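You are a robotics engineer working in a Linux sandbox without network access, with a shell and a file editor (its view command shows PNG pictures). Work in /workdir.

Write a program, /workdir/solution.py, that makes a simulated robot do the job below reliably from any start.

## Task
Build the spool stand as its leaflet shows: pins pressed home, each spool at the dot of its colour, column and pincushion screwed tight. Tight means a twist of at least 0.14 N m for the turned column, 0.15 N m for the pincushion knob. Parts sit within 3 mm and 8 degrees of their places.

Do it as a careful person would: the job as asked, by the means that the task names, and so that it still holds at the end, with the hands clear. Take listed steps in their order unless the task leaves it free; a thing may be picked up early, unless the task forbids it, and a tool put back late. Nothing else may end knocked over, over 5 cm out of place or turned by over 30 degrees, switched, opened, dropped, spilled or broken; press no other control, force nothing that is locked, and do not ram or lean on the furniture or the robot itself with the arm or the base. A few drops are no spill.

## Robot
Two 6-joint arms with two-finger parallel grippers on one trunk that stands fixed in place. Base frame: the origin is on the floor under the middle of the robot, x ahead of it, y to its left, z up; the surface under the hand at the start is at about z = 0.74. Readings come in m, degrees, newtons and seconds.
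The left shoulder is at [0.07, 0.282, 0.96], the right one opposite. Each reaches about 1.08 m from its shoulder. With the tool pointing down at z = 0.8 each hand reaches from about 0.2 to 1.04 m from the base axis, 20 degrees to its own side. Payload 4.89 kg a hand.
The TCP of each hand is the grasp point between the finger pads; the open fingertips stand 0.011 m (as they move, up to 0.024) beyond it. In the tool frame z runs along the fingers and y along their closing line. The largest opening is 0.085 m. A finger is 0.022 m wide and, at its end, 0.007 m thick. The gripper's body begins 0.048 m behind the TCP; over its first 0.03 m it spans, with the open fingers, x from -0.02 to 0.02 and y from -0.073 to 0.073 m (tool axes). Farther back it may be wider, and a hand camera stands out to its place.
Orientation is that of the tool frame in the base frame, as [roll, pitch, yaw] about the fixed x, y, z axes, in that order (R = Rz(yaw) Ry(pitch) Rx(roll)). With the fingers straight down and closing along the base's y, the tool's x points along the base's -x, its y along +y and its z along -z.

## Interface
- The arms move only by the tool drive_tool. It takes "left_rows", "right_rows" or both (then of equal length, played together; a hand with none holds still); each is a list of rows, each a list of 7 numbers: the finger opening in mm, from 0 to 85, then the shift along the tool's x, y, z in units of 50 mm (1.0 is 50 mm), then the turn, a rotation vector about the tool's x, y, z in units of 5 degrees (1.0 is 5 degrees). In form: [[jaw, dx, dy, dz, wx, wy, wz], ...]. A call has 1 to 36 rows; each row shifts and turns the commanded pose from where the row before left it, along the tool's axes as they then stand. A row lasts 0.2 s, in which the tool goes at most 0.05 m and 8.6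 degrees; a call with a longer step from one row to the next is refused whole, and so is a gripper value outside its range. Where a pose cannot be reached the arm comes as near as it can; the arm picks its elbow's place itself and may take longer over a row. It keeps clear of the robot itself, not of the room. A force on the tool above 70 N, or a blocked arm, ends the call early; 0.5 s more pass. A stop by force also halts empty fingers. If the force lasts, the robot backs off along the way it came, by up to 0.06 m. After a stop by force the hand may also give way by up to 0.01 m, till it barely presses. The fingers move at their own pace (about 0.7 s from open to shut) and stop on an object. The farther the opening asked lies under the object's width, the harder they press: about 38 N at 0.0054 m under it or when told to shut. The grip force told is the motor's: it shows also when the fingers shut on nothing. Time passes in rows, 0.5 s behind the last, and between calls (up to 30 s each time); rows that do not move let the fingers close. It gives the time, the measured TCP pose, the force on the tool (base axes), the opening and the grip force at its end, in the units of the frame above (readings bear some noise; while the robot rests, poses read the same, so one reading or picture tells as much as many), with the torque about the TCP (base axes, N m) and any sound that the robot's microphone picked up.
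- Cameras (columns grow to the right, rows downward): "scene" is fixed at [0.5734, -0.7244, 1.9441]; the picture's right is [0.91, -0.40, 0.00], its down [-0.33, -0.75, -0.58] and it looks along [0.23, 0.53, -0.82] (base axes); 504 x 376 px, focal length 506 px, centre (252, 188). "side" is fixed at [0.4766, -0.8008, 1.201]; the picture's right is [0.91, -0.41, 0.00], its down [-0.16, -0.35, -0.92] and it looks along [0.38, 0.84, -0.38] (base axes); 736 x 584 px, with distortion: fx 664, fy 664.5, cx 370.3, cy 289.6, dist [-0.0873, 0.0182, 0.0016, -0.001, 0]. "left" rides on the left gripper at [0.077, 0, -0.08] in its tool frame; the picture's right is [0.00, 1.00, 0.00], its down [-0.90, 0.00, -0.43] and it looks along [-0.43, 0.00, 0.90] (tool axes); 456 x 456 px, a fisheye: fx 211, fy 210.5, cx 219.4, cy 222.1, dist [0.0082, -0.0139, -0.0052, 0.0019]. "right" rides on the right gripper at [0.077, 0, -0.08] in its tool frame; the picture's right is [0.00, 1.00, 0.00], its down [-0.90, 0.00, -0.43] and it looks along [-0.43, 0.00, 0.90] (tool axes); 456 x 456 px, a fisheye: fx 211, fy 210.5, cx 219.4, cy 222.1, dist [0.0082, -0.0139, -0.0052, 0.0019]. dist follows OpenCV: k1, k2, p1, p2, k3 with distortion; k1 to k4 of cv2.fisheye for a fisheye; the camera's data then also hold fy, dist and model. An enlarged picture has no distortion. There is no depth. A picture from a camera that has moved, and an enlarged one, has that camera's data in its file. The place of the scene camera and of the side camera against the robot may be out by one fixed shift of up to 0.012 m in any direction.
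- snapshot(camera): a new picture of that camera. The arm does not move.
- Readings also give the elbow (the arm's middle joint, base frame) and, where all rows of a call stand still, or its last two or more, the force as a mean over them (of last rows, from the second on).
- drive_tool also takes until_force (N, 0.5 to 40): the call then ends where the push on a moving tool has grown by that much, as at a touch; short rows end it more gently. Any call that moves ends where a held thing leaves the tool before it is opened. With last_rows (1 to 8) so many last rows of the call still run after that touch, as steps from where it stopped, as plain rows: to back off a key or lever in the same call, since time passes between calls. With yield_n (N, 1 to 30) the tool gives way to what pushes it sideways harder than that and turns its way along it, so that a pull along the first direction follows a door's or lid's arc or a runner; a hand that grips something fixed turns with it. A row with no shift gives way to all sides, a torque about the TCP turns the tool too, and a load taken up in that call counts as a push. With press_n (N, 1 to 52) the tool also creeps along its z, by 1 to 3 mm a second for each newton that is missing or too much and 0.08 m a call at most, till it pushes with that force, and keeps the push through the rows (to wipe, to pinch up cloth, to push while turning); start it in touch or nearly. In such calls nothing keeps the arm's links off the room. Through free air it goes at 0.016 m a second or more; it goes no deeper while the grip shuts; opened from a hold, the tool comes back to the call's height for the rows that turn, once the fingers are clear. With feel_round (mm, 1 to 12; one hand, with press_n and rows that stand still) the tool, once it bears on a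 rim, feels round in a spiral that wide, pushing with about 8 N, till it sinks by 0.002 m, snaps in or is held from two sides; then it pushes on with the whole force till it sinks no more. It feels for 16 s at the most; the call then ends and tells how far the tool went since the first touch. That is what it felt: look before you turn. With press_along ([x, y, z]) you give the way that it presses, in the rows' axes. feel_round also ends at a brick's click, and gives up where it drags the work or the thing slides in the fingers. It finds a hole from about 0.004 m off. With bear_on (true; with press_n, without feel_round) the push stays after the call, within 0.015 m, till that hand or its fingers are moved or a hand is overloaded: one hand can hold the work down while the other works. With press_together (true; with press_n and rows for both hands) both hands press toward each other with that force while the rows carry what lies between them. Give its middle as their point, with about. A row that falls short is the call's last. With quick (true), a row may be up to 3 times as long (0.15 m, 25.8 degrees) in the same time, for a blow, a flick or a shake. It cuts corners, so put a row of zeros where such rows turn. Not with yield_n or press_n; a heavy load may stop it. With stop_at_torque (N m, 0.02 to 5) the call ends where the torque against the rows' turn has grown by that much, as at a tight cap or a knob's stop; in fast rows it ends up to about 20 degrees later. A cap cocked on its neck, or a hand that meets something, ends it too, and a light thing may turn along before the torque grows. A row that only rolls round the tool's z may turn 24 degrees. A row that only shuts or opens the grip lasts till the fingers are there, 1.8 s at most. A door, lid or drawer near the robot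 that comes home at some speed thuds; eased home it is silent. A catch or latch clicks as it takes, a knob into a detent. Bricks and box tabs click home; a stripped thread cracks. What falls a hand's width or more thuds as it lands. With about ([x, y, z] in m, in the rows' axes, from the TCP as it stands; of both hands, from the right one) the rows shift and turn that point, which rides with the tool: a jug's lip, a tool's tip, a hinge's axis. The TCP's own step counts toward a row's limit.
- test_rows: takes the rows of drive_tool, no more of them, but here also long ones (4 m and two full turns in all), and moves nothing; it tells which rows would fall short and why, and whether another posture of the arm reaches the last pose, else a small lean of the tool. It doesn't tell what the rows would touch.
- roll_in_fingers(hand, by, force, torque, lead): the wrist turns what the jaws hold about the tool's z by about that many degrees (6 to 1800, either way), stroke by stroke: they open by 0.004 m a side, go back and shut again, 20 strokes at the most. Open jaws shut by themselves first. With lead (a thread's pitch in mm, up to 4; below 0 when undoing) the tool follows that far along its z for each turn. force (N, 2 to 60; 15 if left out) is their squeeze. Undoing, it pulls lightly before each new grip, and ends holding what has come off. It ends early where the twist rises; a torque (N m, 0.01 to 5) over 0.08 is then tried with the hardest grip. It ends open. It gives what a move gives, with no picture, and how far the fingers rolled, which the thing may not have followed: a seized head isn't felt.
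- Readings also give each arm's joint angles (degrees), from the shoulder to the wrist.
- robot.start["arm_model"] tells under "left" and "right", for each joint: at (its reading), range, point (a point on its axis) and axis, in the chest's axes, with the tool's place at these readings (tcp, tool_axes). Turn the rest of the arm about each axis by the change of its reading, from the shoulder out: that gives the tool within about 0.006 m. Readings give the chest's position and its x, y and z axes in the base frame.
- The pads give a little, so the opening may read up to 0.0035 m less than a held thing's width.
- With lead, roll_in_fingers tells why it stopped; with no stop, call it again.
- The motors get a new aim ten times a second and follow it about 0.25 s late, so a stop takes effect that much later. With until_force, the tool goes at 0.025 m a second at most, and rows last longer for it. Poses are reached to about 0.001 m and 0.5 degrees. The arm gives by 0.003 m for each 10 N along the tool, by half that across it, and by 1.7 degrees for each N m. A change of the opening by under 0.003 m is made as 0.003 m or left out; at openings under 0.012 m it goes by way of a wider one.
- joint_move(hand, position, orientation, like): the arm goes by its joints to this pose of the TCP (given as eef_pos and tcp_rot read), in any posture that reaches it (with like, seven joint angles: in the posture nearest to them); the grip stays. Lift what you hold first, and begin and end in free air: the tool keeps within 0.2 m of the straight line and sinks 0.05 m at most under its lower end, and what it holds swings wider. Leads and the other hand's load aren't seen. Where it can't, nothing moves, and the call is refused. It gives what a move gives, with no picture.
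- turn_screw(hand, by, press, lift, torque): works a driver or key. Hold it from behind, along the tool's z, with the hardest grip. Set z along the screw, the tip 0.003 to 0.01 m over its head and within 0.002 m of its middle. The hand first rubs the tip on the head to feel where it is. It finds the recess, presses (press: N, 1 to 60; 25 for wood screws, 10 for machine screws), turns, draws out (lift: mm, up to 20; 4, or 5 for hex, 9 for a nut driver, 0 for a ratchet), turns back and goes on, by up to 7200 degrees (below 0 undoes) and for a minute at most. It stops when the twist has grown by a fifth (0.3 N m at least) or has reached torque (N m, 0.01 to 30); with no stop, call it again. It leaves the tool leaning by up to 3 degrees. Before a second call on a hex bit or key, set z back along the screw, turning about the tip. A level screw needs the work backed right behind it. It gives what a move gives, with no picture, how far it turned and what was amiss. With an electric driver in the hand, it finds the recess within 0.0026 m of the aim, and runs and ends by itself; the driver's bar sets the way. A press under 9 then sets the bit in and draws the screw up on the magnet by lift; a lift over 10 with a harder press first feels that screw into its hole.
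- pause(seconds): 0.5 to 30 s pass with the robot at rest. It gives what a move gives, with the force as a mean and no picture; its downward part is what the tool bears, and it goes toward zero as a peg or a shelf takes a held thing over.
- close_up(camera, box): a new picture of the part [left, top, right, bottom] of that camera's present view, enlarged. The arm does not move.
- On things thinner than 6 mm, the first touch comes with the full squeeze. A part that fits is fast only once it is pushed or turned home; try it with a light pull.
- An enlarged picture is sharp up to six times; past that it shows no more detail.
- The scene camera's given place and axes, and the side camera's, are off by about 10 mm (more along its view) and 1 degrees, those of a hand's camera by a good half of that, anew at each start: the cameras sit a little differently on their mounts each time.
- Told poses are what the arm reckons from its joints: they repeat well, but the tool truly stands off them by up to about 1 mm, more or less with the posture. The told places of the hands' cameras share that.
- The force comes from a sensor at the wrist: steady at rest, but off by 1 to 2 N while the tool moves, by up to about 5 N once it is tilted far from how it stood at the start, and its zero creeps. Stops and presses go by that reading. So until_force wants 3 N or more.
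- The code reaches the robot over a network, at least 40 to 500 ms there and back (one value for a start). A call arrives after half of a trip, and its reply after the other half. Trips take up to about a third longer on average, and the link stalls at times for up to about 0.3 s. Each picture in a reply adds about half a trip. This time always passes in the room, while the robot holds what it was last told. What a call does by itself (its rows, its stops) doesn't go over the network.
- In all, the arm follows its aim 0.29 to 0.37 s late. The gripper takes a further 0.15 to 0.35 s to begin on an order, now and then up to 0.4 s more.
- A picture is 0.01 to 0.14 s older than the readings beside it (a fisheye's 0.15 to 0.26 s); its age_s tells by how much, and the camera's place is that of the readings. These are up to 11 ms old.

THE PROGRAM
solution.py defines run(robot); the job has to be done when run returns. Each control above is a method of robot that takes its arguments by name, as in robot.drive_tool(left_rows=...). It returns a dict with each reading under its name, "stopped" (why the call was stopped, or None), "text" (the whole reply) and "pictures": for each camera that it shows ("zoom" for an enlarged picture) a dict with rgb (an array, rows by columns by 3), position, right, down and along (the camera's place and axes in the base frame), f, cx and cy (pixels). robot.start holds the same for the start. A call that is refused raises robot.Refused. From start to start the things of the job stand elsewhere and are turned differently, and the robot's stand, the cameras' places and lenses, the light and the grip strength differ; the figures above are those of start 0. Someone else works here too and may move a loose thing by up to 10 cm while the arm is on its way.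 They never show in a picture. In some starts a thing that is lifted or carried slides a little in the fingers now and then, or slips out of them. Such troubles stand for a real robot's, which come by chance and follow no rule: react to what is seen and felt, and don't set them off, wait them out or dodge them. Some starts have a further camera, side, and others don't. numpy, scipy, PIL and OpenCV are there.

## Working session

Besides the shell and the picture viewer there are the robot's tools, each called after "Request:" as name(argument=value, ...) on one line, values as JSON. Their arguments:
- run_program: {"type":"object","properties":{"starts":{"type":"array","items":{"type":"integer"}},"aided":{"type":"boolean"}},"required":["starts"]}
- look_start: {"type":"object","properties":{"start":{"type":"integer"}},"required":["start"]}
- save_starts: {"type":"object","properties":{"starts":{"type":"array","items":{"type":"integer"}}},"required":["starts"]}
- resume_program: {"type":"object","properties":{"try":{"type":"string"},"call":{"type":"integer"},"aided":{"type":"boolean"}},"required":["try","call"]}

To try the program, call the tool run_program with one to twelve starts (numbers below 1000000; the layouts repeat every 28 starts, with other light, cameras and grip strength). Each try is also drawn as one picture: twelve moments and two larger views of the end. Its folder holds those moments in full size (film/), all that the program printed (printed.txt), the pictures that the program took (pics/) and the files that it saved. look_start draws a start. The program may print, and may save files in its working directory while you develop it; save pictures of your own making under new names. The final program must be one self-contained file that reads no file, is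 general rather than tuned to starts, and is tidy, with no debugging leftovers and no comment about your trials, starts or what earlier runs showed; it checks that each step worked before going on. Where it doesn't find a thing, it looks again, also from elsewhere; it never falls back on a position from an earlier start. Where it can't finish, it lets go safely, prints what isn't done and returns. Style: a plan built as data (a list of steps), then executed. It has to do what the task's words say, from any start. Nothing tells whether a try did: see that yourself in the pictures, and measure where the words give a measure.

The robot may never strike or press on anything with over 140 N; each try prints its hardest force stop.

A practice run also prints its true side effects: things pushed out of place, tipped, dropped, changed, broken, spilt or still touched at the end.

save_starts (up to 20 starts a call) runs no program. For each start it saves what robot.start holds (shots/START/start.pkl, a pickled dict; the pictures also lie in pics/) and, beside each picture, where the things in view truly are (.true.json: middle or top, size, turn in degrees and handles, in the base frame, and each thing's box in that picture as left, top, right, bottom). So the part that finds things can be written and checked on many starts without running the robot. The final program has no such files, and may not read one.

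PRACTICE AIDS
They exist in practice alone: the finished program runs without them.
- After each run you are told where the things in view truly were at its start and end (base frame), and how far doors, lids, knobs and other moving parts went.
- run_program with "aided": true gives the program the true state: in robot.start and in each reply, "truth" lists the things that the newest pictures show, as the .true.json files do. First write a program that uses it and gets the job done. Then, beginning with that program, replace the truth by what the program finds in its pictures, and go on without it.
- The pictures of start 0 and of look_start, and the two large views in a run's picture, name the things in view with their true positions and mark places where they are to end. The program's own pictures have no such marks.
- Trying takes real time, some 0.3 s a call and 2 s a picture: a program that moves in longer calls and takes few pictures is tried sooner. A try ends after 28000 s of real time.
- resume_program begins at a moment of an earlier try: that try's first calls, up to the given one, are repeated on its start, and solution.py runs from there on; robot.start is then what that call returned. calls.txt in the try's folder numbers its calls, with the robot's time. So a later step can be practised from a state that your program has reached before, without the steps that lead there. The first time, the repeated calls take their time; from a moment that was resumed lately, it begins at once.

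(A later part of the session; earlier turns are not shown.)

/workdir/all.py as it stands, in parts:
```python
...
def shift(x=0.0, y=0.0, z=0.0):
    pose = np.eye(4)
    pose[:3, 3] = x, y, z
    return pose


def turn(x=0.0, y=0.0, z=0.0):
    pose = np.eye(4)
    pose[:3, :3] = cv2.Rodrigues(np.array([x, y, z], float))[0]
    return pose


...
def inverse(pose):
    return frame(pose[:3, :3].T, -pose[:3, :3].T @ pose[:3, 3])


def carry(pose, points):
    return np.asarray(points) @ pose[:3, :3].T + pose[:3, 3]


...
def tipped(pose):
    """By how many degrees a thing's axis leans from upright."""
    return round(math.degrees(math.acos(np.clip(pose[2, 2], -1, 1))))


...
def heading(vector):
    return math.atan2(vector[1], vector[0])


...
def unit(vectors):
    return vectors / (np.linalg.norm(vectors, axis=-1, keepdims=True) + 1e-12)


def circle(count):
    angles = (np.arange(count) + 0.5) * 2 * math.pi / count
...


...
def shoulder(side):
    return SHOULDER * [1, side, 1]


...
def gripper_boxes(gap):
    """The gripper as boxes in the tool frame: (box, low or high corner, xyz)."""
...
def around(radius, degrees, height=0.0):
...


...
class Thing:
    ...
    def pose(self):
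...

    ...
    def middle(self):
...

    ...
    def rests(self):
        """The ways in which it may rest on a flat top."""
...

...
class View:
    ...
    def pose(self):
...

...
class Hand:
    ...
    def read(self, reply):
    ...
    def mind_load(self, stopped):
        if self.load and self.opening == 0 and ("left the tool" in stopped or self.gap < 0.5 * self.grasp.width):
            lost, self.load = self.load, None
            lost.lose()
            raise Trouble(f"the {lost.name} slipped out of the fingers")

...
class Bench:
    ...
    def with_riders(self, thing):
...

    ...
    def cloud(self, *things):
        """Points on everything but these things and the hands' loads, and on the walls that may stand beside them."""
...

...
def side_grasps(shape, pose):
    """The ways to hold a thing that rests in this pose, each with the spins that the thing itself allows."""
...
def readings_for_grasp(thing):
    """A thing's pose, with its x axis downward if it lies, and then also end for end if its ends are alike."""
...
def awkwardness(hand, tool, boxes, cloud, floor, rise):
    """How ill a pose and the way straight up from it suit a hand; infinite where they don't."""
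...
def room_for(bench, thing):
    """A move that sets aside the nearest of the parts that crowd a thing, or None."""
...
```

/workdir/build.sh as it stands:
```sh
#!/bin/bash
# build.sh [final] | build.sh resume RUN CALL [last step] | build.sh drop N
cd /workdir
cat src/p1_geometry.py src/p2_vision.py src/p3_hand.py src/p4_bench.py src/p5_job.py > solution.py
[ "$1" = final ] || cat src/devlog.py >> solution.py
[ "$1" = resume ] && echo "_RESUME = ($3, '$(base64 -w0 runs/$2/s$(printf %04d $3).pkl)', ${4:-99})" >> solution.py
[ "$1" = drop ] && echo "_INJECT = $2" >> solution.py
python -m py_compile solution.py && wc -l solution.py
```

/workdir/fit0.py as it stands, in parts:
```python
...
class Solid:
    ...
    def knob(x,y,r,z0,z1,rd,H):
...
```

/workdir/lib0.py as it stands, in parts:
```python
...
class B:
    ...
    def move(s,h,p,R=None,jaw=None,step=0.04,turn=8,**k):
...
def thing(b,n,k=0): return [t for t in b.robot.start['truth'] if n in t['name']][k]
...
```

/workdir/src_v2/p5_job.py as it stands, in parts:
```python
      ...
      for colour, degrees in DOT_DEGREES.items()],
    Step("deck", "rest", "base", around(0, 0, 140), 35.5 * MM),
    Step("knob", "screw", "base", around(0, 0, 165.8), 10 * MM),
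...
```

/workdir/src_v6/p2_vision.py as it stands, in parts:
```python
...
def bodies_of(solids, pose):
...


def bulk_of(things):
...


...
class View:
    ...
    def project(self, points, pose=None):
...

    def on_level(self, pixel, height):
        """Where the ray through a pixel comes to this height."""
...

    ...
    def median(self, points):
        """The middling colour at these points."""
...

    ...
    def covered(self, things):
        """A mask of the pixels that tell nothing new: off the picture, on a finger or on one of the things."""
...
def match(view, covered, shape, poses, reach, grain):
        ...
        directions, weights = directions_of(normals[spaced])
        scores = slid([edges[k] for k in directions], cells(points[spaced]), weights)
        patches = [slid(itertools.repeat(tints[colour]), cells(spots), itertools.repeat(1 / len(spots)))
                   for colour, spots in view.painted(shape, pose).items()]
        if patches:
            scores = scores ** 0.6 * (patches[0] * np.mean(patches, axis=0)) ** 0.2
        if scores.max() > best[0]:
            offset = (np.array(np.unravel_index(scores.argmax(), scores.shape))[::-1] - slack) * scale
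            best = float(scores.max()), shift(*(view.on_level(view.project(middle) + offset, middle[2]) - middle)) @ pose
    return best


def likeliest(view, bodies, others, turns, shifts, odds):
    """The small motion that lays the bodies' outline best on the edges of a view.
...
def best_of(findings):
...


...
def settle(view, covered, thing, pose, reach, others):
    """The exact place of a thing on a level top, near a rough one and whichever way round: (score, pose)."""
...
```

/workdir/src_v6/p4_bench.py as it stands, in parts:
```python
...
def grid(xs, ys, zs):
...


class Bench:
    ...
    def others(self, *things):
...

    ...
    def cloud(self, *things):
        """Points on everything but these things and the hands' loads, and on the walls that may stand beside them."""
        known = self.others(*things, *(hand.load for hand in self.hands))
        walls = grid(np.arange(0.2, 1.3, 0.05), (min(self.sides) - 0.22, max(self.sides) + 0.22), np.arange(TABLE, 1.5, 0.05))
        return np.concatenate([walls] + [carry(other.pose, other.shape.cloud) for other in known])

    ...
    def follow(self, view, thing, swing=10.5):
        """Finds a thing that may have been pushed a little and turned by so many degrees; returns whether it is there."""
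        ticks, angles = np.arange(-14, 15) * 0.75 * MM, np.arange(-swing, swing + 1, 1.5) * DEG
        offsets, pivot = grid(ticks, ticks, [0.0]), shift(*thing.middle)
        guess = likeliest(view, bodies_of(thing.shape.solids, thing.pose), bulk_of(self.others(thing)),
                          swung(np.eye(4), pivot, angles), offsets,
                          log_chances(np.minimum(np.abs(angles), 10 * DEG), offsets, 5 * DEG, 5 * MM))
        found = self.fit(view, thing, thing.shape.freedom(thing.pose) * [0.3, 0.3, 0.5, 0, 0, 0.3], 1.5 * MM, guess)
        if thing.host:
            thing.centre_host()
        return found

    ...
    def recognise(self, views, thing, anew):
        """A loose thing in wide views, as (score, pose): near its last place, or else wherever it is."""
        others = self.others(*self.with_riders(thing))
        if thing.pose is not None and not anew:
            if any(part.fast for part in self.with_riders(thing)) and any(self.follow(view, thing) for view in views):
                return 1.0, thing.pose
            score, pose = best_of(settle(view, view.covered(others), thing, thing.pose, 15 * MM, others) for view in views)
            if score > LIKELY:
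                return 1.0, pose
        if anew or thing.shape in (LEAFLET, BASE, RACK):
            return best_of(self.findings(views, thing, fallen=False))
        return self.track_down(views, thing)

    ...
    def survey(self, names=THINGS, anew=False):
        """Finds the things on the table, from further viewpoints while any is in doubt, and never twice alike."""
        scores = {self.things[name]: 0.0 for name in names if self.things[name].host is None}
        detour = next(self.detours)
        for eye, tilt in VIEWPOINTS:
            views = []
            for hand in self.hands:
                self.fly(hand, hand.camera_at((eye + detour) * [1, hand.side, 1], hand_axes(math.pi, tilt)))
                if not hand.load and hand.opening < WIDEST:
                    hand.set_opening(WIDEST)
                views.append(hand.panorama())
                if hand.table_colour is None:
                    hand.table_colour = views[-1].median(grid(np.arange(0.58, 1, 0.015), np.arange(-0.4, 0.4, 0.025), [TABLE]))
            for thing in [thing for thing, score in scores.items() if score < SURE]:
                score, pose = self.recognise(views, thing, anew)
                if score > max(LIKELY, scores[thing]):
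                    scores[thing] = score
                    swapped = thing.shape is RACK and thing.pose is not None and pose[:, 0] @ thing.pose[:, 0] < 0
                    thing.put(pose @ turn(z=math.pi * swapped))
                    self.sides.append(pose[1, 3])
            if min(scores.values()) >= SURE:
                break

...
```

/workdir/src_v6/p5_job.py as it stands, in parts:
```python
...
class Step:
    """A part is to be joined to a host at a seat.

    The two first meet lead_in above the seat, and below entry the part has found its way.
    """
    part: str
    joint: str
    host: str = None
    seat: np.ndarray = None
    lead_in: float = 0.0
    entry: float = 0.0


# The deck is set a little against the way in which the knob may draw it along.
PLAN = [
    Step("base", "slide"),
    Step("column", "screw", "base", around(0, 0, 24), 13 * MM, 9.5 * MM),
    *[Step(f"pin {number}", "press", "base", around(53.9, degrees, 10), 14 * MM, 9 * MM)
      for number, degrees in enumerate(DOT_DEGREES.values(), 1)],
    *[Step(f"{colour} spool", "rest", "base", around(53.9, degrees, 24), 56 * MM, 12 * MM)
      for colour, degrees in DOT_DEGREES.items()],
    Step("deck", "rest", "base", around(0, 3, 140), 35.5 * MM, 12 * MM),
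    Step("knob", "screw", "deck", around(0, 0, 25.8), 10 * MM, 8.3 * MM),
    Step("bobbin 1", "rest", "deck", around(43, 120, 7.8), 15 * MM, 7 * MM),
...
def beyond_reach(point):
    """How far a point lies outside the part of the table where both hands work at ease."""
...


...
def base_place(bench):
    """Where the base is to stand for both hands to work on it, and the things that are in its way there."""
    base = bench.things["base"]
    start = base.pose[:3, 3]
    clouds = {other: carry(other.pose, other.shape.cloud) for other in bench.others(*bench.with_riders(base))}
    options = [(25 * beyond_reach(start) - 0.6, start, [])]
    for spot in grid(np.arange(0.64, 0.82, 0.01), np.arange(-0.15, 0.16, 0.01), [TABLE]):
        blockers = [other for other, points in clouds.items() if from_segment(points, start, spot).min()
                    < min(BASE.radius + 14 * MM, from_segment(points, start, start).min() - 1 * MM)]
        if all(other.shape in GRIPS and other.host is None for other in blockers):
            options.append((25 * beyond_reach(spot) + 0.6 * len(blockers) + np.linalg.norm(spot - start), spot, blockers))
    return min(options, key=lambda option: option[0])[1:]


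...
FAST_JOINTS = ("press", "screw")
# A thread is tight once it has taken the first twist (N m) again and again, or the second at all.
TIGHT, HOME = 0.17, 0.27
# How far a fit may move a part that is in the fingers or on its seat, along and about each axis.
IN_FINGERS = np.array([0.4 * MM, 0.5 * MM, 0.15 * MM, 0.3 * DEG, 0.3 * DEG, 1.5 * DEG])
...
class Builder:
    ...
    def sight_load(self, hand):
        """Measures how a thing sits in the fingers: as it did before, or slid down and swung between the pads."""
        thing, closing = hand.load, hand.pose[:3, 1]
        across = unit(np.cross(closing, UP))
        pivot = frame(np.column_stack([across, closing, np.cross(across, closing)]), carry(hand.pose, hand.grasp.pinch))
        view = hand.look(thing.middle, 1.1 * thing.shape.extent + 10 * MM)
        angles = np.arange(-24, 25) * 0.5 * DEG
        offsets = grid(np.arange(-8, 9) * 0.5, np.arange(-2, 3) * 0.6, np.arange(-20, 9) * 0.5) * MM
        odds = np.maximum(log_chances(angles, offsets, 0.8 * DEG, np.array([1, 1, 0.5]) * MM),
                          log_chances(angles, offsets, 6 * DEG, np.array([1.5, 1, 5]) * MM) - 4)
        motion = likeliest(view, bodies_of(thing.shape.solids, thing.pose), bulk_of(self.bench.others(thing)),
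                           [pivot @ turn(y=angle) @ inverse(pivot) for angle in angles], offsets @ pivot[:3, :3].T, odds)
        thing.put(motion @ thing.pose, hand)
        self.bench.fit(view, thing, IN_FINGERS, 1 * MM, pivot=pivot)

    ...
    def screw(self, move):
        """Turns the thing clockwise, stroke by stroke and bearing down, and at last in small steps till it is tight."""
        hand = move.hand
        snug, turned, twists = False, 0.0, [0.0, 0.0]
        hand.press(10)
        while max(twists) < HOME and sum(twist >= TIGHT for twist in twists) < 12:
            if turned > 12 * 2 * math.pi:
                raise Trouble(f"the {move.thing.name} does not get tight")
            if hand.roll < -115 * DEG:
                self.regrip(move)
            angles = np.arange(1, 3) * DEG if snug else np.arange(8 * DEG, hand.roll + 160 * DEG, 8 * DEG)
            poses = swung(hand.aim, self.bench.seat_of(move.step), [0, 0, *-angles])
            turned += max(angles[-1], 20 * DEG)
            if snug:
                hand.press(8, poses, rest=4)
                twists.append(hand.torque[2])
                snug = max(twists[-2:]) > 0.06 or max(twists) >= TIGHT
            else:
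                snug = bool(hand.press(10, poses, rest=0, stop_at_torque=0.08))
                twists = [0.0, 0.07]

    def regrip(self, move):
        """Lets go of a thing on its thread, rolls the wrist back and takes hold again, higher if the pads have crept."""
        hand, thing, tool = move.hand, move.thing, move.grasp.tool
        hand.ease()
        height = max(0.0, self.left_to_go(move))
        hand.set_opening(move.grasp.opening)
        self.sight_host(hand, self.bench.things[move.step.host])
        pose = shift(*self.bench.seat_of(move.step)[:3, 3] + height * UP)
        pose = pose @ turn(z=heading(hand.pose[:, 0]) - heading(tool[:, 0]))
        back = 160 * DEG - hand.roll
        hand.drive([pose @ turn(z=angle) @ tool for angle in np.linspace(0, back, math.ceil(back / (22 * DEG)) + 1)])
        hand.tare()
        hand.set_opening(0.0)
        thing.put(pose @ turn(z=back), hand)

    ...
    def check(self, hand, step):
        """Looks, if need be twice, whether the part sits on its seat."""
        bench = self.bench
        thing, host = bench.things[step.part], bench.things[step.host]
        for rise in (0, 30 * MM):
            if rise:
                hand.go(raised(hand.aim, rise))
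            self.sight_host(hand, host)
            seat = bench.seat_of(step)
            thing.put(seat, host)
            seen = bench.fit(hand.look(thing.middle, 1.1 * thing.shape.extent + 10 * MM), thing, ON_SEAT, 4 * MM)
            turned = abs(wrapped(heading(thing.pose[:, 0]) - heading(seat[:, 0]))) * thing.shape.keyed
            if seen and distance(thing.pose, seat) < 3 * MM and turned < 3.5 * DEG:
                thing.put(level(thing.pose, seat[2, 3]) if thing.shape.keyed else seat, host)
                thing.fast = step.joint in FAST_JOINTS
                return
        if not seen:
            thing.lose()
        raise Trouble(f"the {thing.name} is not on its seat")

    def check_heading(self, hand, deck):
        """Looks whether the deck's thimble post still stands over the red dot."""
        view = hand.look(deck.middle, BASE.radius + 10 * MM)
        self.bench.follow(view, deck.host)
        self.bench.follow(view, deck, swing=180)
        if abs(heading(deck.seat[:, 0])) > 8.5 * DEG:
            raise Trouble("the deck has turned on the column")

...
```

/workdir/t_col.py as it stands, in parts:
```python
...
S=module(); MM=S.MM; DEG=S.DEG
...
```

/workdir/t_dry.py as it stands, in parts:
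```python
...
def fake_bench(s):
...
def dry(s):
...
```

```bash
cd /workdir && python - <<'EOF'
import re
def sub(path, old, new):
    s=open(path).read(); assert s.count(old)==1,(path,old,s.count(old)); open(path,'w').write(s.replace(old,new))
p2,p4,p5='src/p2_vision.py','src/p4_bench.py','src/p5_job.py'
sub(p2,'''            best = float(scores.max()), shift(*(view.on_level(view.project(middle) + offset, middle[2]) - middle)) @ pose
''','''            place = view.on_level(view.project(middle) + offset, middle[2])
            best = float(scores.max()), shift(*place - middle) @ pose
''')
sub(p4,'''        walls = grid(np.arange(0.2, 1.3, 0.05), (min(self.sides) - 0.22, max(self.sides) + 0.22), np.arange(TABLE, 1.5, 0.05))
''','''        sides = min(self.sides) - 0.22, max(self.sides) + 0.22
        walls = grid(np.arange(0.2, 1.3, 0.05), sides, np.arange(TABLE, 1.5, 0.05))
''')
sub(p4,'''        """Finds a thing that may have been pushed a little and turned by so many degrees; returns whether it is there."""''',
'''        """Finds a thing that may be pushed a little and turned by so many degrees; returns whether it is there."""''')
sub(p4,'''            score, pose = best_of(settle(view, view.covered(others), thing, thing.pose, 15 * MM, others) for view in views)
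''','''            score, pose = best_of(settle(view, view.covered(others), thing, thing.pose, 15 * MM, others)
                                  for view in views)
''')
sub(p4,'''                    hand.table_colour = views[-1].median(grid(np.arange(0.58, 1, 0.015), np.arange(-0.4, 0.4, 0.025), [TABLE]))
''','''                    top = grid(np.arange(0.58, 1, 0.015), np.arange(-0.4, 0.4, 0.025), [TABLE])
                    hand.table_colour = views[-1].median(top)
''')
sub(p5,'''            options.append((25 * beyond_reach(spot) + 0.6 * len(blockers) + np.linalg.norm(spot - start), spot, blockers))
''','''            cost = 25 * beyond_reach(spot) + 0.6 * len(blockers) + np.linalg.norm(spot - start)
            options.append((cost, spot, blockers))
''')
sub(p5,'''        motion = likeliest(view, bodies_of(thing.shape.solids, thing.pose), bulk_of(self.bench.others(thing)),
                           [pivot @ turn(y=angle) @ inverse(pivot) for angle in angles], offsets @ pivot[:3, :3].T, odds)
''','''        swings = [pivot @ turn(y=angle) @ inverse(pivot) for angle in angles]
        motion = likeliest(view, bodies_of(thing.shape.solids, thing.pose), bulk_of(self.bench.others(thing)),
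                           swings, offsets @ pivot[:3, :3].T, odds)
''')
sub(p5,'''        """Lets go of a thing on its thread, rolls the wrist back and takes hold again, higher if the pads have crept."""''',
'''        """Lets go of a thing on its thread, rolls the wrist back and takes hold again at the right height."""''')
# plan
sub(p5,'''    The two first meet lead_in above the seat, and below entry the part has found its way.
''','''    The two first meet lead_in above the seat, and below entry the part has found its way.
    A thread is turned up to twist (N m): the column's the harder, so that it stays put under the knob.
''')
sub(p5,'''    entry: float = 0.0


# The deck is set a little against the way in which the knob may draw it along.
PLAN''','''    entry: float = 0.0
    twist: float = 0.0


PLAN''')
sub(p5,'around(0, 0, 24), 13 * MM, 9.5 * MM)','around(0, 0, 24), 13 * MM, 9.5 * MM, twist=0.3)')
sub(p5,'around(0, 3, 140)','around(0, 0, 140)')
sub(p5,'around(0, 0, 25.8), 10 * MM, 8.3 * MM)','around(0, 0, 25.8), 10 * MM, 8.3 * MM, twist=0.25)')
sub(p5,'''# A thread is tight once it has taken the first twist (N m) again and again, or the second at all.
TIGHT, HOME = 0.17, 0.27
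''','''# Where the pads slip short of a step's twist, a thread is tight once it has taken this one (N m) again and again.
TIGHT = 0.17
''')
sub(p5,'while max(twists) < HOME and sum(twist >= TIGHT for twist in twists) < 12:','while max(twists) < move.step.twist and sum(twist >= TIGHT for twist in twists) < 14:')
sub(p5,'turned < 3.5 * DEG','turned < 3 * DEG')
sub(p5,'> 8.5 * DEG:','> 8 * DEG:')
EOF
awk 'length>120{print FILENAME": "FNR": "length}' src/p*.py; cat t_dry.py; cat t_mock.py; cat t_mc.py
```

```text
from t_col import *
col=pickle.load(open('tmp/col.pkl','rb')); HEAD=[178,101,185,66,-112,-92,188,26,105,-136,6,168,-120,-150,-108,62]
def fake_bench(s):
    st=truthlib.start(s%28); robot=types.SimpleNamespace(start=st); b=S.Builder(robot); bench=b.bench; cnt={}
    for n,sh,P in true_things(s):
        if n in('pin','bobbin'): cnt[n]=cnt.get(n,0)+1; n=f'{n} {cnt[n]}'
        if n in S.SPOOLS: n+=' spool'
        if n=='column':
            if s%28 in col: P=col[s%28]
            else: c=S.carry(P,sh.middle); P=S.shift(c[0],c[1],.74)@S.turn(z=HEAD[s%28]*DEG)@sh.rests[1][0]
        if 'pin ' not in n: bench.things[n].put(P)
    if s%28 in leaf: bench.things['leaflet'].put(leaf[s%28])
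    return b
try: leaf=pickle.load(open('tmp/leaf.pkl','rb'))
except: leaf={}
def dry(s):
    b=fake_bench(s); bench=b.bench; log=[]
    for h in bench.hands:
        def travel(goal,cloud,floor,h=h):
            boxes=S.gripper_boxes(h.opening)
            if h.load:
                p=S.carry(h.load.seat,h.load.shape.cloud); boxes=np.concatenate([boxes,[[p.min(0),p.max(0)]]])
            S.route(h.side,h.aim,goal,boxes,cloud,floor,bool(h.load)); h.aim=h.pose=goal
        h.travel=travel
    def relocate(thing,steps):
        m=S.plan_move(bench,thing,steps)
        if m is None: raise S.Trouble('no move '+thing.name)
        h=m.hand; h.opening=m.grasp.opening; thing.put(m.pose)
        bench.fly(h,S.raised(m.pose@m.grasp.tool,S.HOVER)); h.aim=h.pose=m.pose@m.grasp.tool; thing.put(m.pose,h); h.load=thing
        t0=math.degrees(math.acos(min(1,-h.pose[2,2])))*np.sign(h.pose[2,0]+1e-9)
        h.aim=h.pose=S.raised(h.pose,.03)
        bench.fly(h,b.tool_for(m,m.step.lead_in+.035)); h.aim=h.pose=b.tool_for(m,0)
        t1=math.degrees(math.acos(min(1,-h.pose[2,2])))*np.sign(h.pose[2,0]+1e-9)
        thing.put(thing.pose,bench.things.get(m.step.host)); h.load=None; h.aim=h.pose=S.raised(h.pose,S.HOVER)
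        log.append(f"{thing.name[:3]}{h.name[0].upper()}"+(f"{t0:.0f}/{t1:.0f}" if abs(t0)+abs(t1)>1 else '')+('' if m.step.host else f"->({thing.middle[0]:.2f},{thing.middle[1]:.2f}{'' if thing.pose[2,2]>.9 else ' lying'})"))
        return m
    b.relocate=relocate; b.check=lambda hand,step:None
    def take(m): m.hand.grasp=m.grasp; m.hand.load=m.thing; m.hand.aim=m.hand.pose=m.pose@m.grasp.tool; m.thing.put(m.pose,m.hand); log.append(f'slide{m.hand.name[0].upper()}{math.degrees(math.acos(min(1,-m.hand.pose[2,2]))):.0f}({m.step.seat[0,3]:.2f},{m.step.seat[1,3]:.2f})')
    def go(h):
        def f(goal,**k): h.aim=h.pose=goal
        return f
    b.take=take; b.sight=lambda *a:None
    for h in bench.hands: h.go=go(h); h.ease=lambda:None; h.set_opening=lambda o:None; h.force=np.zeros(3)
    t=time.time()
    try:
        for h in bench.hands:
            for tool in bench.calibration_poses(h): bench.fly(h,tool)
        for step in S.PLAN: b.perform(step)
    except S.Trouble as e: log.append('TROUBLE '+str(e))
    print(s,f'{time.time()-t:.0f}s',' '.join(log),flush=True)
if __name__=='__main__':
    for s in [int(a) for a in sys.argv[1:]] or range(28): dry(s)
"""Runs the whole dev build against a kinematic mock with blank pictures."""
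import os, sys, types, time, pickle, math, numpy as np
import t_dry, truthlib
from scipy.spatial.transform import Rotation
os.makedirs('tmp/mock',exist_ok=True)
src=open('solution.py').read(); here=os.getcwd()
def make(s, fails=0):
    fb=t_dry.fake_bench(s); st=truthlib.start(s%28)
    os.chdir('tmp/mock'); S=types.ModuleType('M'); sys.modules['M']=S; exec(compile(src,here+'/solution.py','exec'),S.__dict__)
    class R:
        class Refused(Exception): pass
        start=st; t=0.0; longest=0; turned=0; fails=0
        def __init__(r):
            r.pose={n:S.frame(Rotation.from_euler('xyz',st[n+'_tcp_rot'],degrees=True).as_matrix(),st[n+'_eef_pos']) for n in('left','right')}
            r.gap={'left':.085,'right':.085}; r.fails=fails
        def reply(r,**k):
            d=dict(t=r.t,stopped=None)
            for n,side in(('left',1),('right',-1)):
                P=r.pose[n]; d[n+'_eef_pos']=list(P[:3,3]); d[n+'_tcp_rot']=list(Rotation.from_matrix(P[:3,:3]).as_euler('xyz',degrees=True))
                d[n+'_ft_force']=[0,0,0]; d[n+'_ft_torque']=[0,0,k.get('tz',0)]; d[n+'_finger_gap']=r.gap[n]; d[n+'_grip_force']=0
                d[n+'_joint angles']=[0]*6+[side*S.posture(side,P)[5]/S.DEG]
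            return dict(d,**k)
        def drive_tool(r,**k):
            n='left' if 'left_rows' in k else 'right'; rows=np.array(k[n+'_rows']); side=1 if n=='left' else -1
            assert 1<=len(rows)<=36; mv=S._state.get('move'); out={}
            for row in rows:
                assert np.linalg.norm(row[1:4])<=1.0001, row
                assert np.linalg.norm(row[4:])*5<=(24 if np.abs(row[1:6]).max()<1e-3 else 8.6), row
                r.pose[n]=r.pose[n]@S.shift(*row[1:4]*.05)@S.turn(*row[4:]*5*S.DEG); r.t+=.2
                if S.joints_for(side,r.pose[n],0) is None: print('   out of reach',n,r.pose[n][:3,3],S.posture(side,r.pose[n])/S.DEG)
            r.t+=1; r.gap[n]=rows[-1,0]/1000 or mv.grasp.width
            if k.get('until_force')==4:
                stop={'press':.005,'screw':.005}.get(mv.step.joint,0)
                if r.fails and mv.step.host: r.fails-=1; stop=mv.step.lead_in+.002
                r.pose[n]=S.raised(r.pose[n],.006+stop); out['stopped']='force'; r.turned=0
            if 'stop_at_torque' in k:
                r.turned+=1
                if r.turned>3: out['stopped']='torque'; r.tz=.08
            if 7.5<k.get('press_n',0)<8.5: r.tz+=.04; out['tz']=r.tz
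            if k.get('press_n',0)>15: out['heard']='snap'
            return r.reply(**out)
        def close_up(r,camera,box):
            assert box[2]>box[0] and box[3]>box[1], box
            return dict(pictures=dict(zoom=dict(rgb=np.full((456,456,3),128,np.uint8),f=600.,cx=228,cy=228)))
    S._wrap(S.Builder,'take',lambda b,m:S._state.update(move=m)); S._wrap(S.Builder,'enter',lambda b,m:S._state.update(move=m))
    fit=S.Bench.fit; S.Bench.fit=lambda *a,**k:(fit(*a,**k),True)[1]
    settle=S.settle; S.settle=lambda v,c,t,p,*a:(settle(v,c,t,p,*a),(1.0,p))[1]
    def recognise(b,views,thing,anew): return 1.0,(thing.pose if thing.pose is not None else fb.bench.things[thing.name].pose)
    def rec(b,views,thing,anew):
        sc,p=recognise(b,views,thing,anew); return (sc,p) if p is not None else (0.0,None)
    S.Bench.recognise=rec
    S.View.median=lambda *a:np.array([170.,160,135])
    def calibrate(b,h):
        for tool in b.calibration_poses(h): b.fly(h,tool)
    S.Bench.calibrate=calibrate
    r=R(); t=time.time(); S.run(r); print(s,'sim',round(r.t),'real',round(time.time()-t),flush=True); os.chdir(here)
for a in sys.argv[1:]: make(int(a.split(':')[0]),int((a+':0').split(':')[1]))
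"""Monte Carlo of dropped parts: planning only."""
from shot import *
from scipy.spatial import cKDTree
def rig(b,log):
    bench=b.bench
    for h in bench.hands:
        def travel(goal,cloud,floor,h=h):
            boxes=S.gripper_boxes(h.opening)
            if h.load:
                p=S.carry(h.load.seat,h.load.shape.cloud); boxes=np.concatenate([boxes,[[p.min(0),p.max(0)]]])
            S.route(h.side,h.aim,goal,boxes,cloud,floor,bool(h.load)); h.aim=h.pose=goal
        h.travel=travel
    def take(m):
        h,thing=m.hand,m.thing; h.opening=m.grasp.opening; thing.put(m.pose,thing.host)
        bench.fly(h,S.raised(m.pose@m.grasp.tool,S.HOVER)); h.aim=h.pose=m.pose@m.grasp.tool; thing.put(m.pose,h); h.load=thing; h.grasp=m.grasp; b.t0=S.tipped(h.pose@S.turn(x=math.pi))
    def enter(m):
        h,thing=m.hand,m.thing; h.aim=h.pose=S.raised(h.pose,.03)
        bench.fly(h,b.tool_for(m,m.step.lead_in+.035)); h.aim=h.pose=b.tool_for(m,0)
        log.append(f"{thing.name[:4]}{h.name[0].upper()}{b.t0}/{S.tipped(h.pose@S.turn(x=math.pi))}"+('e' if m.grasp.width==thing.shape.height else '')+('' if m.step.host else f">{S.tipped(thing.pose)}")+('>rack' if m.step.host=='rack' else ''))
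    def release(h,pose,host): h.load.put(pose,host); h.load=None; h.aim=h.pose=S.raised(h.pose,S.HOVER)
    b.take,b.enter,b.release=take,enter,release; b.screw=lambda m:None; b.check=b.check_heading=lambda h,s:None
def case(seed):
    rng=np.random.default_rng(seed)
    steps=[(r,c,q[1]) for r,c,q in STEPS]; run,call,name=steps[rng.integers(len(steps))]
    b=replay.state(S,run,call); bench=b.bench; t=bench.things[name]; step=next(s for s in S.PLAN if s.part==name)
    if t.pose is None or any(h.load for h in bench.hands) or not t.loose: return
    a=t.middle; z=bench.seat_of(step)[:3,3]; t.lose()
    tree=cKDTree(bench.cloud(t)[:,:2][bench.cloud(t)[:,2]<.79])
    rests=t.rests; rest=rests[-1] if t.shape is S.PIN else rests[rng.choice([0,1,1,1,len(rests)-1])] if len(rests)>1 else rests[0]
    for _ in range(200):
        yaw=rng.uniform(0,2*math.pi); spot=a+(z-a)*rng.uniform(0,.7)+rng.normal(0,.03,3); spot[2]=S.TABLE
        P=S.shift(*spot)@S.turn(z=yaw)@rest[0]
        gap=lambda P:tree.query(S.carry(P,t.shape.cloud)[:,:2])[0].min()
        if gap(P)>.006: break
    else: return
    if abs(P[2,2])<.2:
        d=np.cross(P[:3,2],S.UP)*.002
        for _ in range(int(rng.exponential(.06)/.002)):
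            Q=S.shift(*d)@P
            if gap(Q)<.0035 or Q[0,3]<.55 or abs(Q[1,3])>.5: break
            P=Q
    t.put(P); log=[]; rig(b,log); g=gap(P); t0=time.time(); where=(t.middle*1000).round().astype(int)[:2].tolist()
    try: b.perform(step); ok='ok'
    except S.Trouble as e: ok='FAIL '+str(e)
    print(seed,run[-3:],call,name,S.tipped(P),where,f'gap {g*1000:.0f}',f'{time.time()-t0:.0f}s',ok,' '.join(log),flush=True)
STEPS=[e for bt in('012','013') for e in lines(r'STEP (?!base)(.*)',bt) if e[0][-3:] not in('301','302','303','306','309','311','404','401')]
if __name__=='__main__':
    for seed in range(*map(int,sys.argv[1:])): case(seed)
```

```bash
cd /workdir && ./build.sh final && head -30 t_col.py && cat > t_lay.py <<'EOF'
from t_dry import *
for s in range(28):
    b=fake_bench(s); T=b.bench.things
    f=lambda n:'--' if T[n].pose is None else '%4d,%4d'%tuple(T[n].middle[:2]*1000)
    h=lambda n:'--' if T[n].pose is None else '%4d'%(S.heading(T[n].pose[:,0])/S.DEG)
    small=np.array([T[n].middle[:2] for n in T if 'spool' in n or n in('knob','thimble') or 'bobbin' in n])*1000
    print('%2d'%s,'leaf',f('leaflet'),h('leaflet'),'base',f('base'),'rack',f('rack'),h('rack'),'deck',f('deck'),'col',f('column'),S.tipped(T['column'].pose),'knob',f('knob'),'small x %d..%d y %d..%d'%(small[:,0].min(),small[:,0].max(),small[:,1].min(),small[:,1].max()))
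EOF
OMP_NUM_THREADS=1 python t_lay.py
```

```text
1842 solution.py
from dev import *
import truthlib
S=module(); MM=S.MM; DEG=S.DEG
def true_things(s):
    out=[]; pins=[]
    for t in truthlib.truth(s%28):
        n=t['name']; c=np.array(t['centre']); yaw=t['yaw']*DEG
        P=S.shift(c[0],c[1],0.74)
        if 'base' in n: out.append(('base',S.BASE,P@S.turn(z=yaw-math.pi/2)))
        elif 'deck' in n: out.append(('deck',S.DECK,P@S.turn(z=yaw-math.pi/2)))
        elif 'quilting' in n: out.append((n.split()[0],S.SPOOLS[n.split()[0]],P))
        elif 'thimble' in n: out.append(('thimble',S.THIMBLE,P))
        elif 'bobbin' in n: out.append(('bobbin',S.BOBBIN,P))
        elif 'knob' in n: out.append(('knob',S.KNOB,P))
        elif 'column' in n: out.append(('column',S.COLUMN,P if t['tilt']<45 else S.shift(c[0],c[1],0.7556)@S.turn(z=yaw)@S.turn(y=math.pi/2)@S.shift(z=-0.076)))
        elif 'pin' in n: pins.append(c); py=yaw
    pins=sorted(pins,key=lambda c:-c[1]); R=S.shift(pins[2][0],pins[2][1],0.74)@S.turn(z=py)
    out.append(('rack',S.RACK,R))
    for k in range(-2,3): out.append(('pin',S.PIN,R@S.shift(0,0.04*k,0.006)))
    return out
def overlay(v,things,k=1):
    im=cv2.resize(v.rgb.astype(np.uint8)[:,:,::-1],None,fx=k,fy=k,interpolation=cv2.INTER_CUBIC)
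    allb=[b for n,sh,P in things for b in S.bodies_of(sh.solids,P)]
    for n,sh,P in things:
        p,_=v.outline(S.bodies_of(sh.solids,P)); p=p[v.unhidden(p,allb+v.fingers)]
        for q in v.project(p):
            x,y=np.round((q+.5)*k-.5).astype(int)
            if 0<=y<im.shape[0] and 0<=x<im.shape[1]: im[y,x]=(255,255,0)
    return im
def calibrate_on_truth(v,things):
 0 leaf -- -- base  893, 123 rack  770, 342  178 deck  999, 407 col  898, 296 90 knob  744,  68 small x 744..1000 y -360..68
 1 leaf 1113,-365   -1 base  840, -63 rack  743, 177 -167 deck  901, 353 col 1026,  36 90 knob  845,-502 small x 646..1012 y -502..-115
 2 leaf -- -- base  762,  18 rack  643, 253  168 deck  989, 298 col  934, 150 90 knob  924, -94 small x 666..924 y -347..-94
 3 leaf -- -- base  863,-130 rack  638, 142  173 deck  898, 320 col  978,  99 90 knob  787,  61 small x 573..1071 y -439..61
 4 leaf -- -- base  681, -37 rack  772, 227  167 deck 1014, 336 col  935,  64 90 knob  911, -83 small x 659..911 y -506..3
 5 leaf -- -- base  739,   9 rack  827, 255  142 deck 1000, 173 col  900, -64 90 knob  904,-307 small x 636..994 y -410..-139
 6 leaf -- -- base  880, -12 rack  721, 229  176 deck  869, 328 col 1026, 197 90 knob  897,-175 small x 659..897 y -403..22
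 7 leaf -- -- base  711,   1 rack  746, 239 -158 deck  968, 326 col  913, 195 90 knob  951, -24 small x 601..951 y -365..-24
 8 leaf -- -- base  629,  61 rack  817, 171 -170 deck  877, 401 col  944,  74 90 knob  695,-386 small x 695..913 y -399..32
 9 leaf -- -- base  738,  88 rack  781, 344 -168 deck  957, 374 col  977, 174 90 knob  629,-267 small x 629..974 y -335..-20
10 leaf -- -- base  747, -10 rack  758, 252 -165 deck  910, 343 col  963, 128 90 knob 1030,-178 small x 702..1048 y -482..-29
11 leaf -- -- base  886,  61 rack  832, 384  174 deck 1012, 381 col  995, 262 90 knob  955,-280 small x 648..990 y -335..116
12 leaf -- -- base  875, 128 rack  709, 372 -144 deck 1033, 411 col  863, 320 90 knob  785, -22 small x 574..926 y -180..5
13 leaf -- -- base  862,   7 rack  665, 178 -169 deck  831, 366 col  875, 210 90 knob  668,  16 small x 650..919 y -376..16
14 leaf -- -- base  753,  47 rack  715, 283  180 deck  855, 435 col  964, 255 90 knob  862, 201 small x 724..1014 y -406..201
15 leaf -- -- base  740, 100 rack  819, 359 -170 deck  971, 350 col  960, 234 90 knob  691, -66 small x 691..989 y -340..123
16 leaf 1057,-257    1 base  850,  40 rack  831, 333  159 deck 1090, 238 col  888, 198 90 knob  870, -94 small x 651..981 y -342..-94
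17 leaf 1039,-251   -5 base  772,  10 rack  696, 242  154 deck  880, 327 col 1023, 221 90 knob  931,-256 small x 713..960 y -430..-76
18 leaf 1072,-276    1 base  702,  60 rack  755, 311  168 deck  996, 372 col  922, 200 90 knob  905,-401 small x 690..978 y -401..12
19 leaf 1066,-139   -2 base  661, 164 rack  759, 408 -157 deck  912, 469 col  900, 219 90 knob 1028,-319 small x 664..1028 y -319..79
20 leaf 1092,-147    5 base  811, 177 rack  808, 396 -176 deck 1018, 359 col  868, 305 0 knob  674,-155 small x 674..955 y -211..37
21 leaf 1024,-300   -7 base  850,  29 rack  673, 295  157 deck  902, 345 col  847, 164 90 knob  990, 127 small x 634..990 y -331..127
22 leaf 1145,-234   -2 base  796,  52 rack  757, 316 -159 deck  939, 332 col 1025, 176 90 knob  957,  20 small x 705..1016 y -316..20
23 leaf 1192,-196   -4 base  878,  49 rack  916, 304  175 deck 1108, 347 col 1091, 157 90 knob  842,-283 small x 713..988 y -420..19
24 leaf  998,-262  -11 base  717,   0 rack  760, 253  167 deck  968, 339 col  918, 171 90 knob 1057,-423 small x 624..1057 y -423..38
25 leaf 1109,-351    4 base  737,  -5 rack  746, 277  160 deck  889, 341 col  975, 182 90 knob  890,-438 small x 711..990 y -463..-93
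26 leaf 1042,-209   -2 base  875,  23 rack  664, 166  148 deck  777, 367 col  859, 199 90 knob  994,-349 small x 660..994 y -419..-97
27 leaf 1077,-316    0 base  759,  46 rack  776, 315 -169 deck 1050, 147 col  927, 155 90 knob  916,-333 small x 721..981 y -333..23
```

```bash
cd /workdir && sed -i 's/b.relocate=relocate; b.check=lambda hand,step:None/b.relocate=relocate; b.check=b.check_heading=lambda hand,step:None/' t_dry.py && cat > t_syn.py <<'EOF'
"""Dry planning on made-up layouts."""
import t_dry
from t_dry import *
from scipy.spatial import cKDTree
real=t_dry.fake_bench
def gaps(T):
    known=[t for t in T.values() if t.pose is not None and t.host is None]
    out=[]
    for i,a in enumerate(known):
        tree=cKDTree(S.carry(a.pose,a.shape.cloud)[:,:2])
        out+=[(tree.query(S.carry(b.pose,b.shape.cloud)[:,:2])[0].min(),a.name,b.name) for b in known[:i]]
    return sorted(out)
def synth(seed):
    rng=np.random.default_rng(seed); U=rng.uniform
    while True:
        b=real(seed); T=b.bench.things; o=U(-.09,.11); dx=U(-.05,.07)
        for t in T.values():
            if t.host is None: t.seat=None
        def place(n,xr,yr,yaw=(0,360),rest=0):
            for _ in range(100):
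                t=T[n]; P=S.shift(U(*xr)+dx,U(*yr)+o,.74)@S.turn(z=U(*yaw)*DEG)@t.shape.rests[rest][0]
                cl=b.bench.cloud(*b.bench.with_riders(t))
                if math.hypot(*P[:2,3]-[.06,math.copysign(.42,P[1,3])])>1.06 and n!='leaflet': continue
                if cKDTree(cl[:,:2]).query(S.carry(P,t.shape.cloud)[:,:2])[0].min()>.028 and not any(np.linalg.norm((P[:3,3]-q.middle)[:2])<q.shape.radius*(q.shape in(S.BASE,S.DECK)) for q in b.bench.others(t)):
                    t.put(P); b.bench.sides.append(P[1,3]); return True
        ok=(place('leaflet',(1.04,1.13),(-.33,-.27),(-11,6)) and place('base',(.66,.87),(-.07,.09)) and place('rack',(.66,.86),(.17,.31),(142,218))
            and place('column',(.86,1.03),(0,.22),rest=int(rng.random()<.93)) and place('deck',(.82,1.05),(.13,.38))
            and all(place(n,(.6,1.02),(-.43,.12)) for n in T if T[n].host is None and T[n].pose is None))
        if ok: return b
if __name__=='__main__':
    if len(sys.argv)==1:
        for s in range(28): print(s,[(round(g*1000),a,b) for g,a,b in gaps(real(s).bench.things)[:2]])
    else:
        t_dry.fake_bench=synth
        for s in range(*map(int,sys.argv[1:])): t_dry.dry(s)
EOF
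export OMP_NUM_THREADS=1; python t_syn.py | cut -c1-110 | sort -t'(' -k2 -n | head -8; (timeout 540 python t_syn.py 1000 1400 2 > tmp/syn0.txt 2>&1 & timeout 540 python t_syn.py 1001 1400 2 > tmp/syn1.txt 2>&1; wait); cat tmp/syn?.txt | wc -l; grep -h "TROUBLE\|Error" tmp/syn?.txt | cut -c1-260; head -3 tmp/syn0.txt
```

```text
15 [(1, 'deck', 'column'), (31, 'knob', 'yellow spool')]
20 [(17, 'column', 'rack'), (30, 'thimble', 'green spool')]
24 [(22, 'red spool', 'leaflet'), (37, 'green spool', 'red spool')]
27 [(23, 'deck', 'column'), (24, 'thimble', 'yellow spool')]
8 [(23, 'thimble', 'rack'), (31, 'bobbin 2', 'pink spool')]
1 [(25, 'blue spool', 'green spool'), (44, 'column', 'leaflet')]
12 [(26, 'bobbin 1', 'red spool'), (26, 'thimble', 'knob')]
5 [(26, 'blue spool', 'column'), (31, 'thimble', 'bobbin 2')]
25
1022 6s greR->(0.61,0.12) slideR0(0.72,-0.03) TROUBLE no move column
1015 3s TROUBLE no move column
1000 40s colL-30/60->(0.61,0.15) colL pinL-15/-15 pinL pinL-15/-15 pinL-15/-15 pinL-15/-15 redR-15/-15 yelL-15/-15 greR-15/-15 bluR-15/-15 pinR-15/-15 decL-30/-30 knoR bobL-30/-30 bobR-30/-30 thiR-15/-15
1002 41s slideR0(0.72,-0.03) colL15/15->(0.64,0.15 lying) colL-45/45->(0.61,0.15) colL pinL-15/-15 pinL-15/-15 pinL-15/-15 pinL-15/-15 pinL redR-15/-15 yelR-15/-15 greR-15/-15 bluR-15/-15 pinR-15/-15 decL-15/-15 knoL bobR-15/-15 bobR-15/-15 thiR
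1004 54s slideR0(0.74,0.00) colL24/0->(0.64,-0.15 lying) colL-30/60->(0.67,-0.15) colL pinL-15/-15 pinL-15/-15 pinL pinL-15/-15 pinL-15/-15 redR-15/-15 yelR-15/-15 greR bluL-15/-15 pinL-15/-15 decL knoL-15/-15->(0.67,-0.15) knoL bobR-15/-15 bobR thiR-15/-15
```

```bash
cd /workdir && cat > t_synview.py <<'EOF'
from t_syn import *
ims=[]
for s in map(int,sys.argv[1:]):
    b=synth(s); T=b.bench.things; im=np.full((500,600,3),255,np.uint8)
    for n,t in T.items():
        p=S.carry(t.pose,t.shape.cloud)
        for x,y,z in p: cv2.circle(im,(int(300-y*500),int(650-x*500)),0,(0,0,255) if n=='column' else (0,0,0))
    for side in(1,-1): cv2.circle(im,(int(300-side*210),int(650-30)),500,(255,0,0))
    c=T['column']; print(s,c.middle,S.heading(c.pose[:,2])/DEG,[(round(g*1000),a,b_) for g,a,b_ in gaps(T) if 'column' in(a,b_)][:3], np.linalg.norm((c.middle-S.shoulder(1))[:2]))
    m=S.room_for(b.bench,c); print('  room_for',m and m.thing.name)
    ims.append(im)
cv2.imwrite('tmp/m.jpg',np.hstack(ims))
EOF
OMP_NUM_THREADS=1 python t_synview.py 1015 1022
```

```text
1015 [1.0431 0.1402 0.7553] -108.19751310257917 [(50, 'deck', 'column'), (97, 'green spool', 'column'), (127, 'bobbin 2', 'column')] 1.0221185699075053
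  room_for deck
1022 [1.0666 0.0642 0.7553] 58.395459920639986 [(57, 'deck', 'column'), (60, 'column', 'base'), (74, 'red spool', 'column')] 1.067678693055869
  room_for deck
```

View /workdir/tmp/m.jpg

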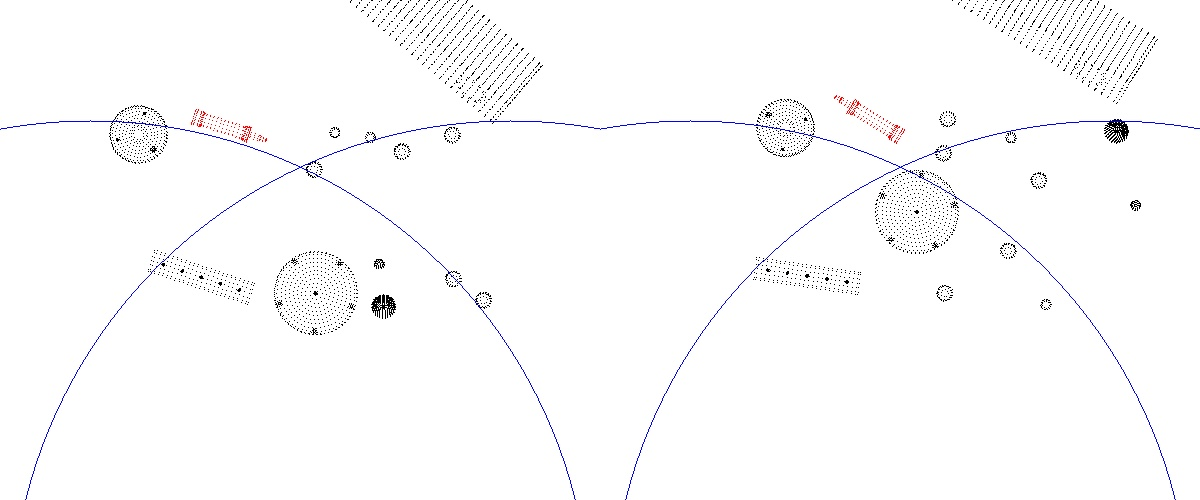

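```bash
cd /workdir && cat > t_reach.py <<'EOF'
from t_dry import *
variant=sys.argv[1]
if variant!='old':
    S.FURTHER_HOLDS[S.COLUMN]=(45,91,131)
    def spins_for(slant,pose):
        if abs(pose[2,2])>.985: return [range(0,360,15)]
        return [[(0 if slant>0 else 180)+roll] for roll in (0,-14,14,-27,27,-40,40)]
    S.spins_for=spins_for
b=fake_bench(22); T=b.bench.things
for n,t in T.items():
    if t.host is None and n!='base': t.seat=None
c=T['column']; h=b.bench.hands[0]; cloud=b.bench.cloud()
out=S.unit(np.array([.96,-.28,0]))
for rel in range(0,181,15):
    row=''
    for d in np.arange(.96,1.17,.01):
        spot=S.shoulder(1)*[1,1,0]+d*out+[0,0,.74]
        c.put(S.shift(*spot)@S.turn(z=S.heading(out)+rel*DEG)@c.shape.rests[1][0])
        ok=any(S.awkwardness(h,pose@S.turn(z=sp*DEG)@g.tool,S.gripper_boxes(g.opening),cloud[cloud[:,2]>.741],.74,S.HOVER)<math.inf
               for pose in S.readings_for_grasp(c) for g,spins in S.side_grasps(c.shape,pose) for sp in spins)
        row+='#' if ok else '.'
    print('%4d'%rel,row,'%.2f'%(.95+.01*row.count('#')),flush=True)
EOF
export OMP_NUM_THREADS=1; (python t_reach.py old > tmp/r0.txt & python t_reach.py new > tmp/r1.txt; wait); paste tmp/r0.txt tmp/r1.txt
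```

```text
   0 ###############...... 1.10	   0 ##############....... 1.09
  15 ###############...... 1.10	  15 ###############...... 1.10
  30 ###############...... 1.10	  30 #############........ 1.08
  45 #############........ 1.08	  45 ###########.......... 1.06
  60 ##########........... 1.05	  60 ########............. 1.03
  75 ########............. 1.03	  75 #######.............. 1.02
  90 ######............... 1.01	  90 #######.............. 1.02
 105 ########............. 1.03	 105 ########............. 1.03
 120 ##########........... 1.05	 120 ############......... 1.07
 135 #############........ 1.08	 135 ###############...... 1.10
 150 ##############....... 1.09	 150 #################.... 1.12
 165 ##############....... 1.09	 165 #################.... 1.12
 180 #############........ 1.08	 180 #################.... 1.12
```

```bash
cd /workdir && ls tmp/*.txt; grep -h FAIL tmp/mc*.txt | cut -c1-150 | head -40; echo; grep -h "TROUBLE.*slipped" -B1 runs/01[2379]_start*/log.txt | grep -v INJ | grep -o " [lr] n[0-9]* " | sort | uniq -c | sort -rn | head -5; for b in 012 013 019; do echo $b; grep -c "TROUBLE.*slipped" runs/${b}_start*/log.txt | sed 's/.*start//;s/.log.txt//' | tr '\n' ' '; echo; done
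```

```text
tmp/a.txt
tmp/b.txt
tmp/c0.txt
tmp/c1.txt
tmp/dry.txt
tmp/dry1.txt
tmp/dry_a.txt
tmp/dry_b.txt
tmp/h.txt
tmp/h0.txt
tmp/h1.txt
tmp/hov013.txt
tmp/mcA.txt
tmp/mcB.txt
tmp/mock0.txt
tmp/pano0.txt
tmp/r0.txt
tmp/r1.txt
tmp/sw0.txt
tmp/sw1.txt
tmp/syn0.txt
tmp/syn1.txt
tmp/w0.txt
tmp/w1.txt
7 411 213 pin 2 90 [755, 323] gap 5 0s FAIL the pin 2 cannot be taken and set down 
19 405 283 pin 3 90 [704, 129] gap 4 0s FAIL the pin 3 cannot be taken and set down 
69 300 454 bobbin 2 90 [713, 62] gap 4 0s FAIL the bobbin 2 cannot be taken and set down 
76 403 626 thimble 180 [829, -57] gap 11 1s FAIL the thimble cannot be taken and set down 
129 403 566 bobbin 1 90 [704, 86] gap 4 0s FAIL the bobbin 1 cannot be taken and set down 
137 402 549 bobbin 2 90 [1083, -91] gap 5 0s FAIL the bobbin 2 cannot be taken and set down 
245 411 521 knob 90 [1050, -247] gap 5 0s FAIL the knob cannot be taken and set down 
247 310 160 pin 2 90 [667, 204] gap 5 0s FAIL the pin 2 cannot be taken and set down 
287 410 532 bobbin 2 90 [800, 52] gap 5 0s FAIL the bobbin 2 cannot be taken and set down 
295 305 523 bobbin 2 0 [841, -28] gap 12 1s FAIL the bobbin 2 cannot be taken and set down 
305 310 181 pin 3 90 [669, 212] gap 4 0s FAIL the pin 3 cannot be taken and set down 
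327 400 353 pin 5 90 [775, 197] gap 4 0s FAIL the pin 5 cannot be taken and set down 
331 304 375 knob 90 [1053, -367] gap 56 0s FAIL the knob cannot be taken and set down 
345 308 498 bobbin 1 90 [762, -23] gap 10 0s FAIL the bobbin 1 cannot be taken and set down 
347 406 535 thimble 90 [802, -27] gap 4 0s FAIL the thimble cannot be taken and set down 
387 400 74 column 90 [699, 133] gap 7 1s FAIL the column cannot be taken and set down 
388 402 567 thimble 0 [857, -13] gap 18 1s FAIL the thimble cannot be taken and set down 

     27  r n1 
     19  l n1 
      6  l n5 
      1  r n5 
      1  r n28 
012
300:0 301:0 302:0 303:0 304:0 305:0 306:0 307:0 308:0 309:0 310:0 311:0 
013
400:2 401:2 402:2 403:3 404:2 405:1 406:2 407:2 408:2 409:3 410:2 411:2 
019
525:0 529:1 600:0 601:3 602:0 603:0 604:0 605:0 606:1 607:3 608:0 609:0 
```

```bash
cd /workdir && for f in runs/*/log.txt; do grep -q "will drop" $f && continue; grep -B1 "TROUBLE.*slipped" $f | grep -v '^--' | paste - - | sed -E "s/ +/ /g; s/roll.*gf ([0-9.]+) stopped in row ([0-9]+).*TROUBLE/row \2/; s/slipped out of the fingers//" | cut -c1-140 | sed "s|^|$(echo $f | cut -d/ -f2) |"; done; ls -d runs/*/ | wc -l
```

```text
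011_start204 [276 584s] r n15 [731.2 -34.2 955. ] row 7 the yellow spool 
011_start208 [532 1024s] l n13 [642. 30.1 950.7] row 7 the knob 
019_start529 [339 800s] r n5 [ 803.5 -248.4 825. ] row 5 the pink spool 
019_start601 [415 1032s] l n5 [830.1 367.9 804.6] row 5 the deck 
019_start601 [443 1093s] l n5 [831.4 368.7 805. ] row 5 the deck 
019_start601 [471 1152s] l n23 [792.9 111.9 886.6] row 14 the deck 
019_start606 [65 200s] l n5 [928.9 207.7 794.6] row 5 the column 
019_start607 [91 307s] l n20 [ 635.9 -201.8 857.9] row 5 the column 
019_start607 [306 862s] r n26 [791.6 -56.5 886.4] row 10 the red spool 
019_start607 [591 1643s] r n28 [743.7 -23.5 815.6] row 15 the thimble 
88
```

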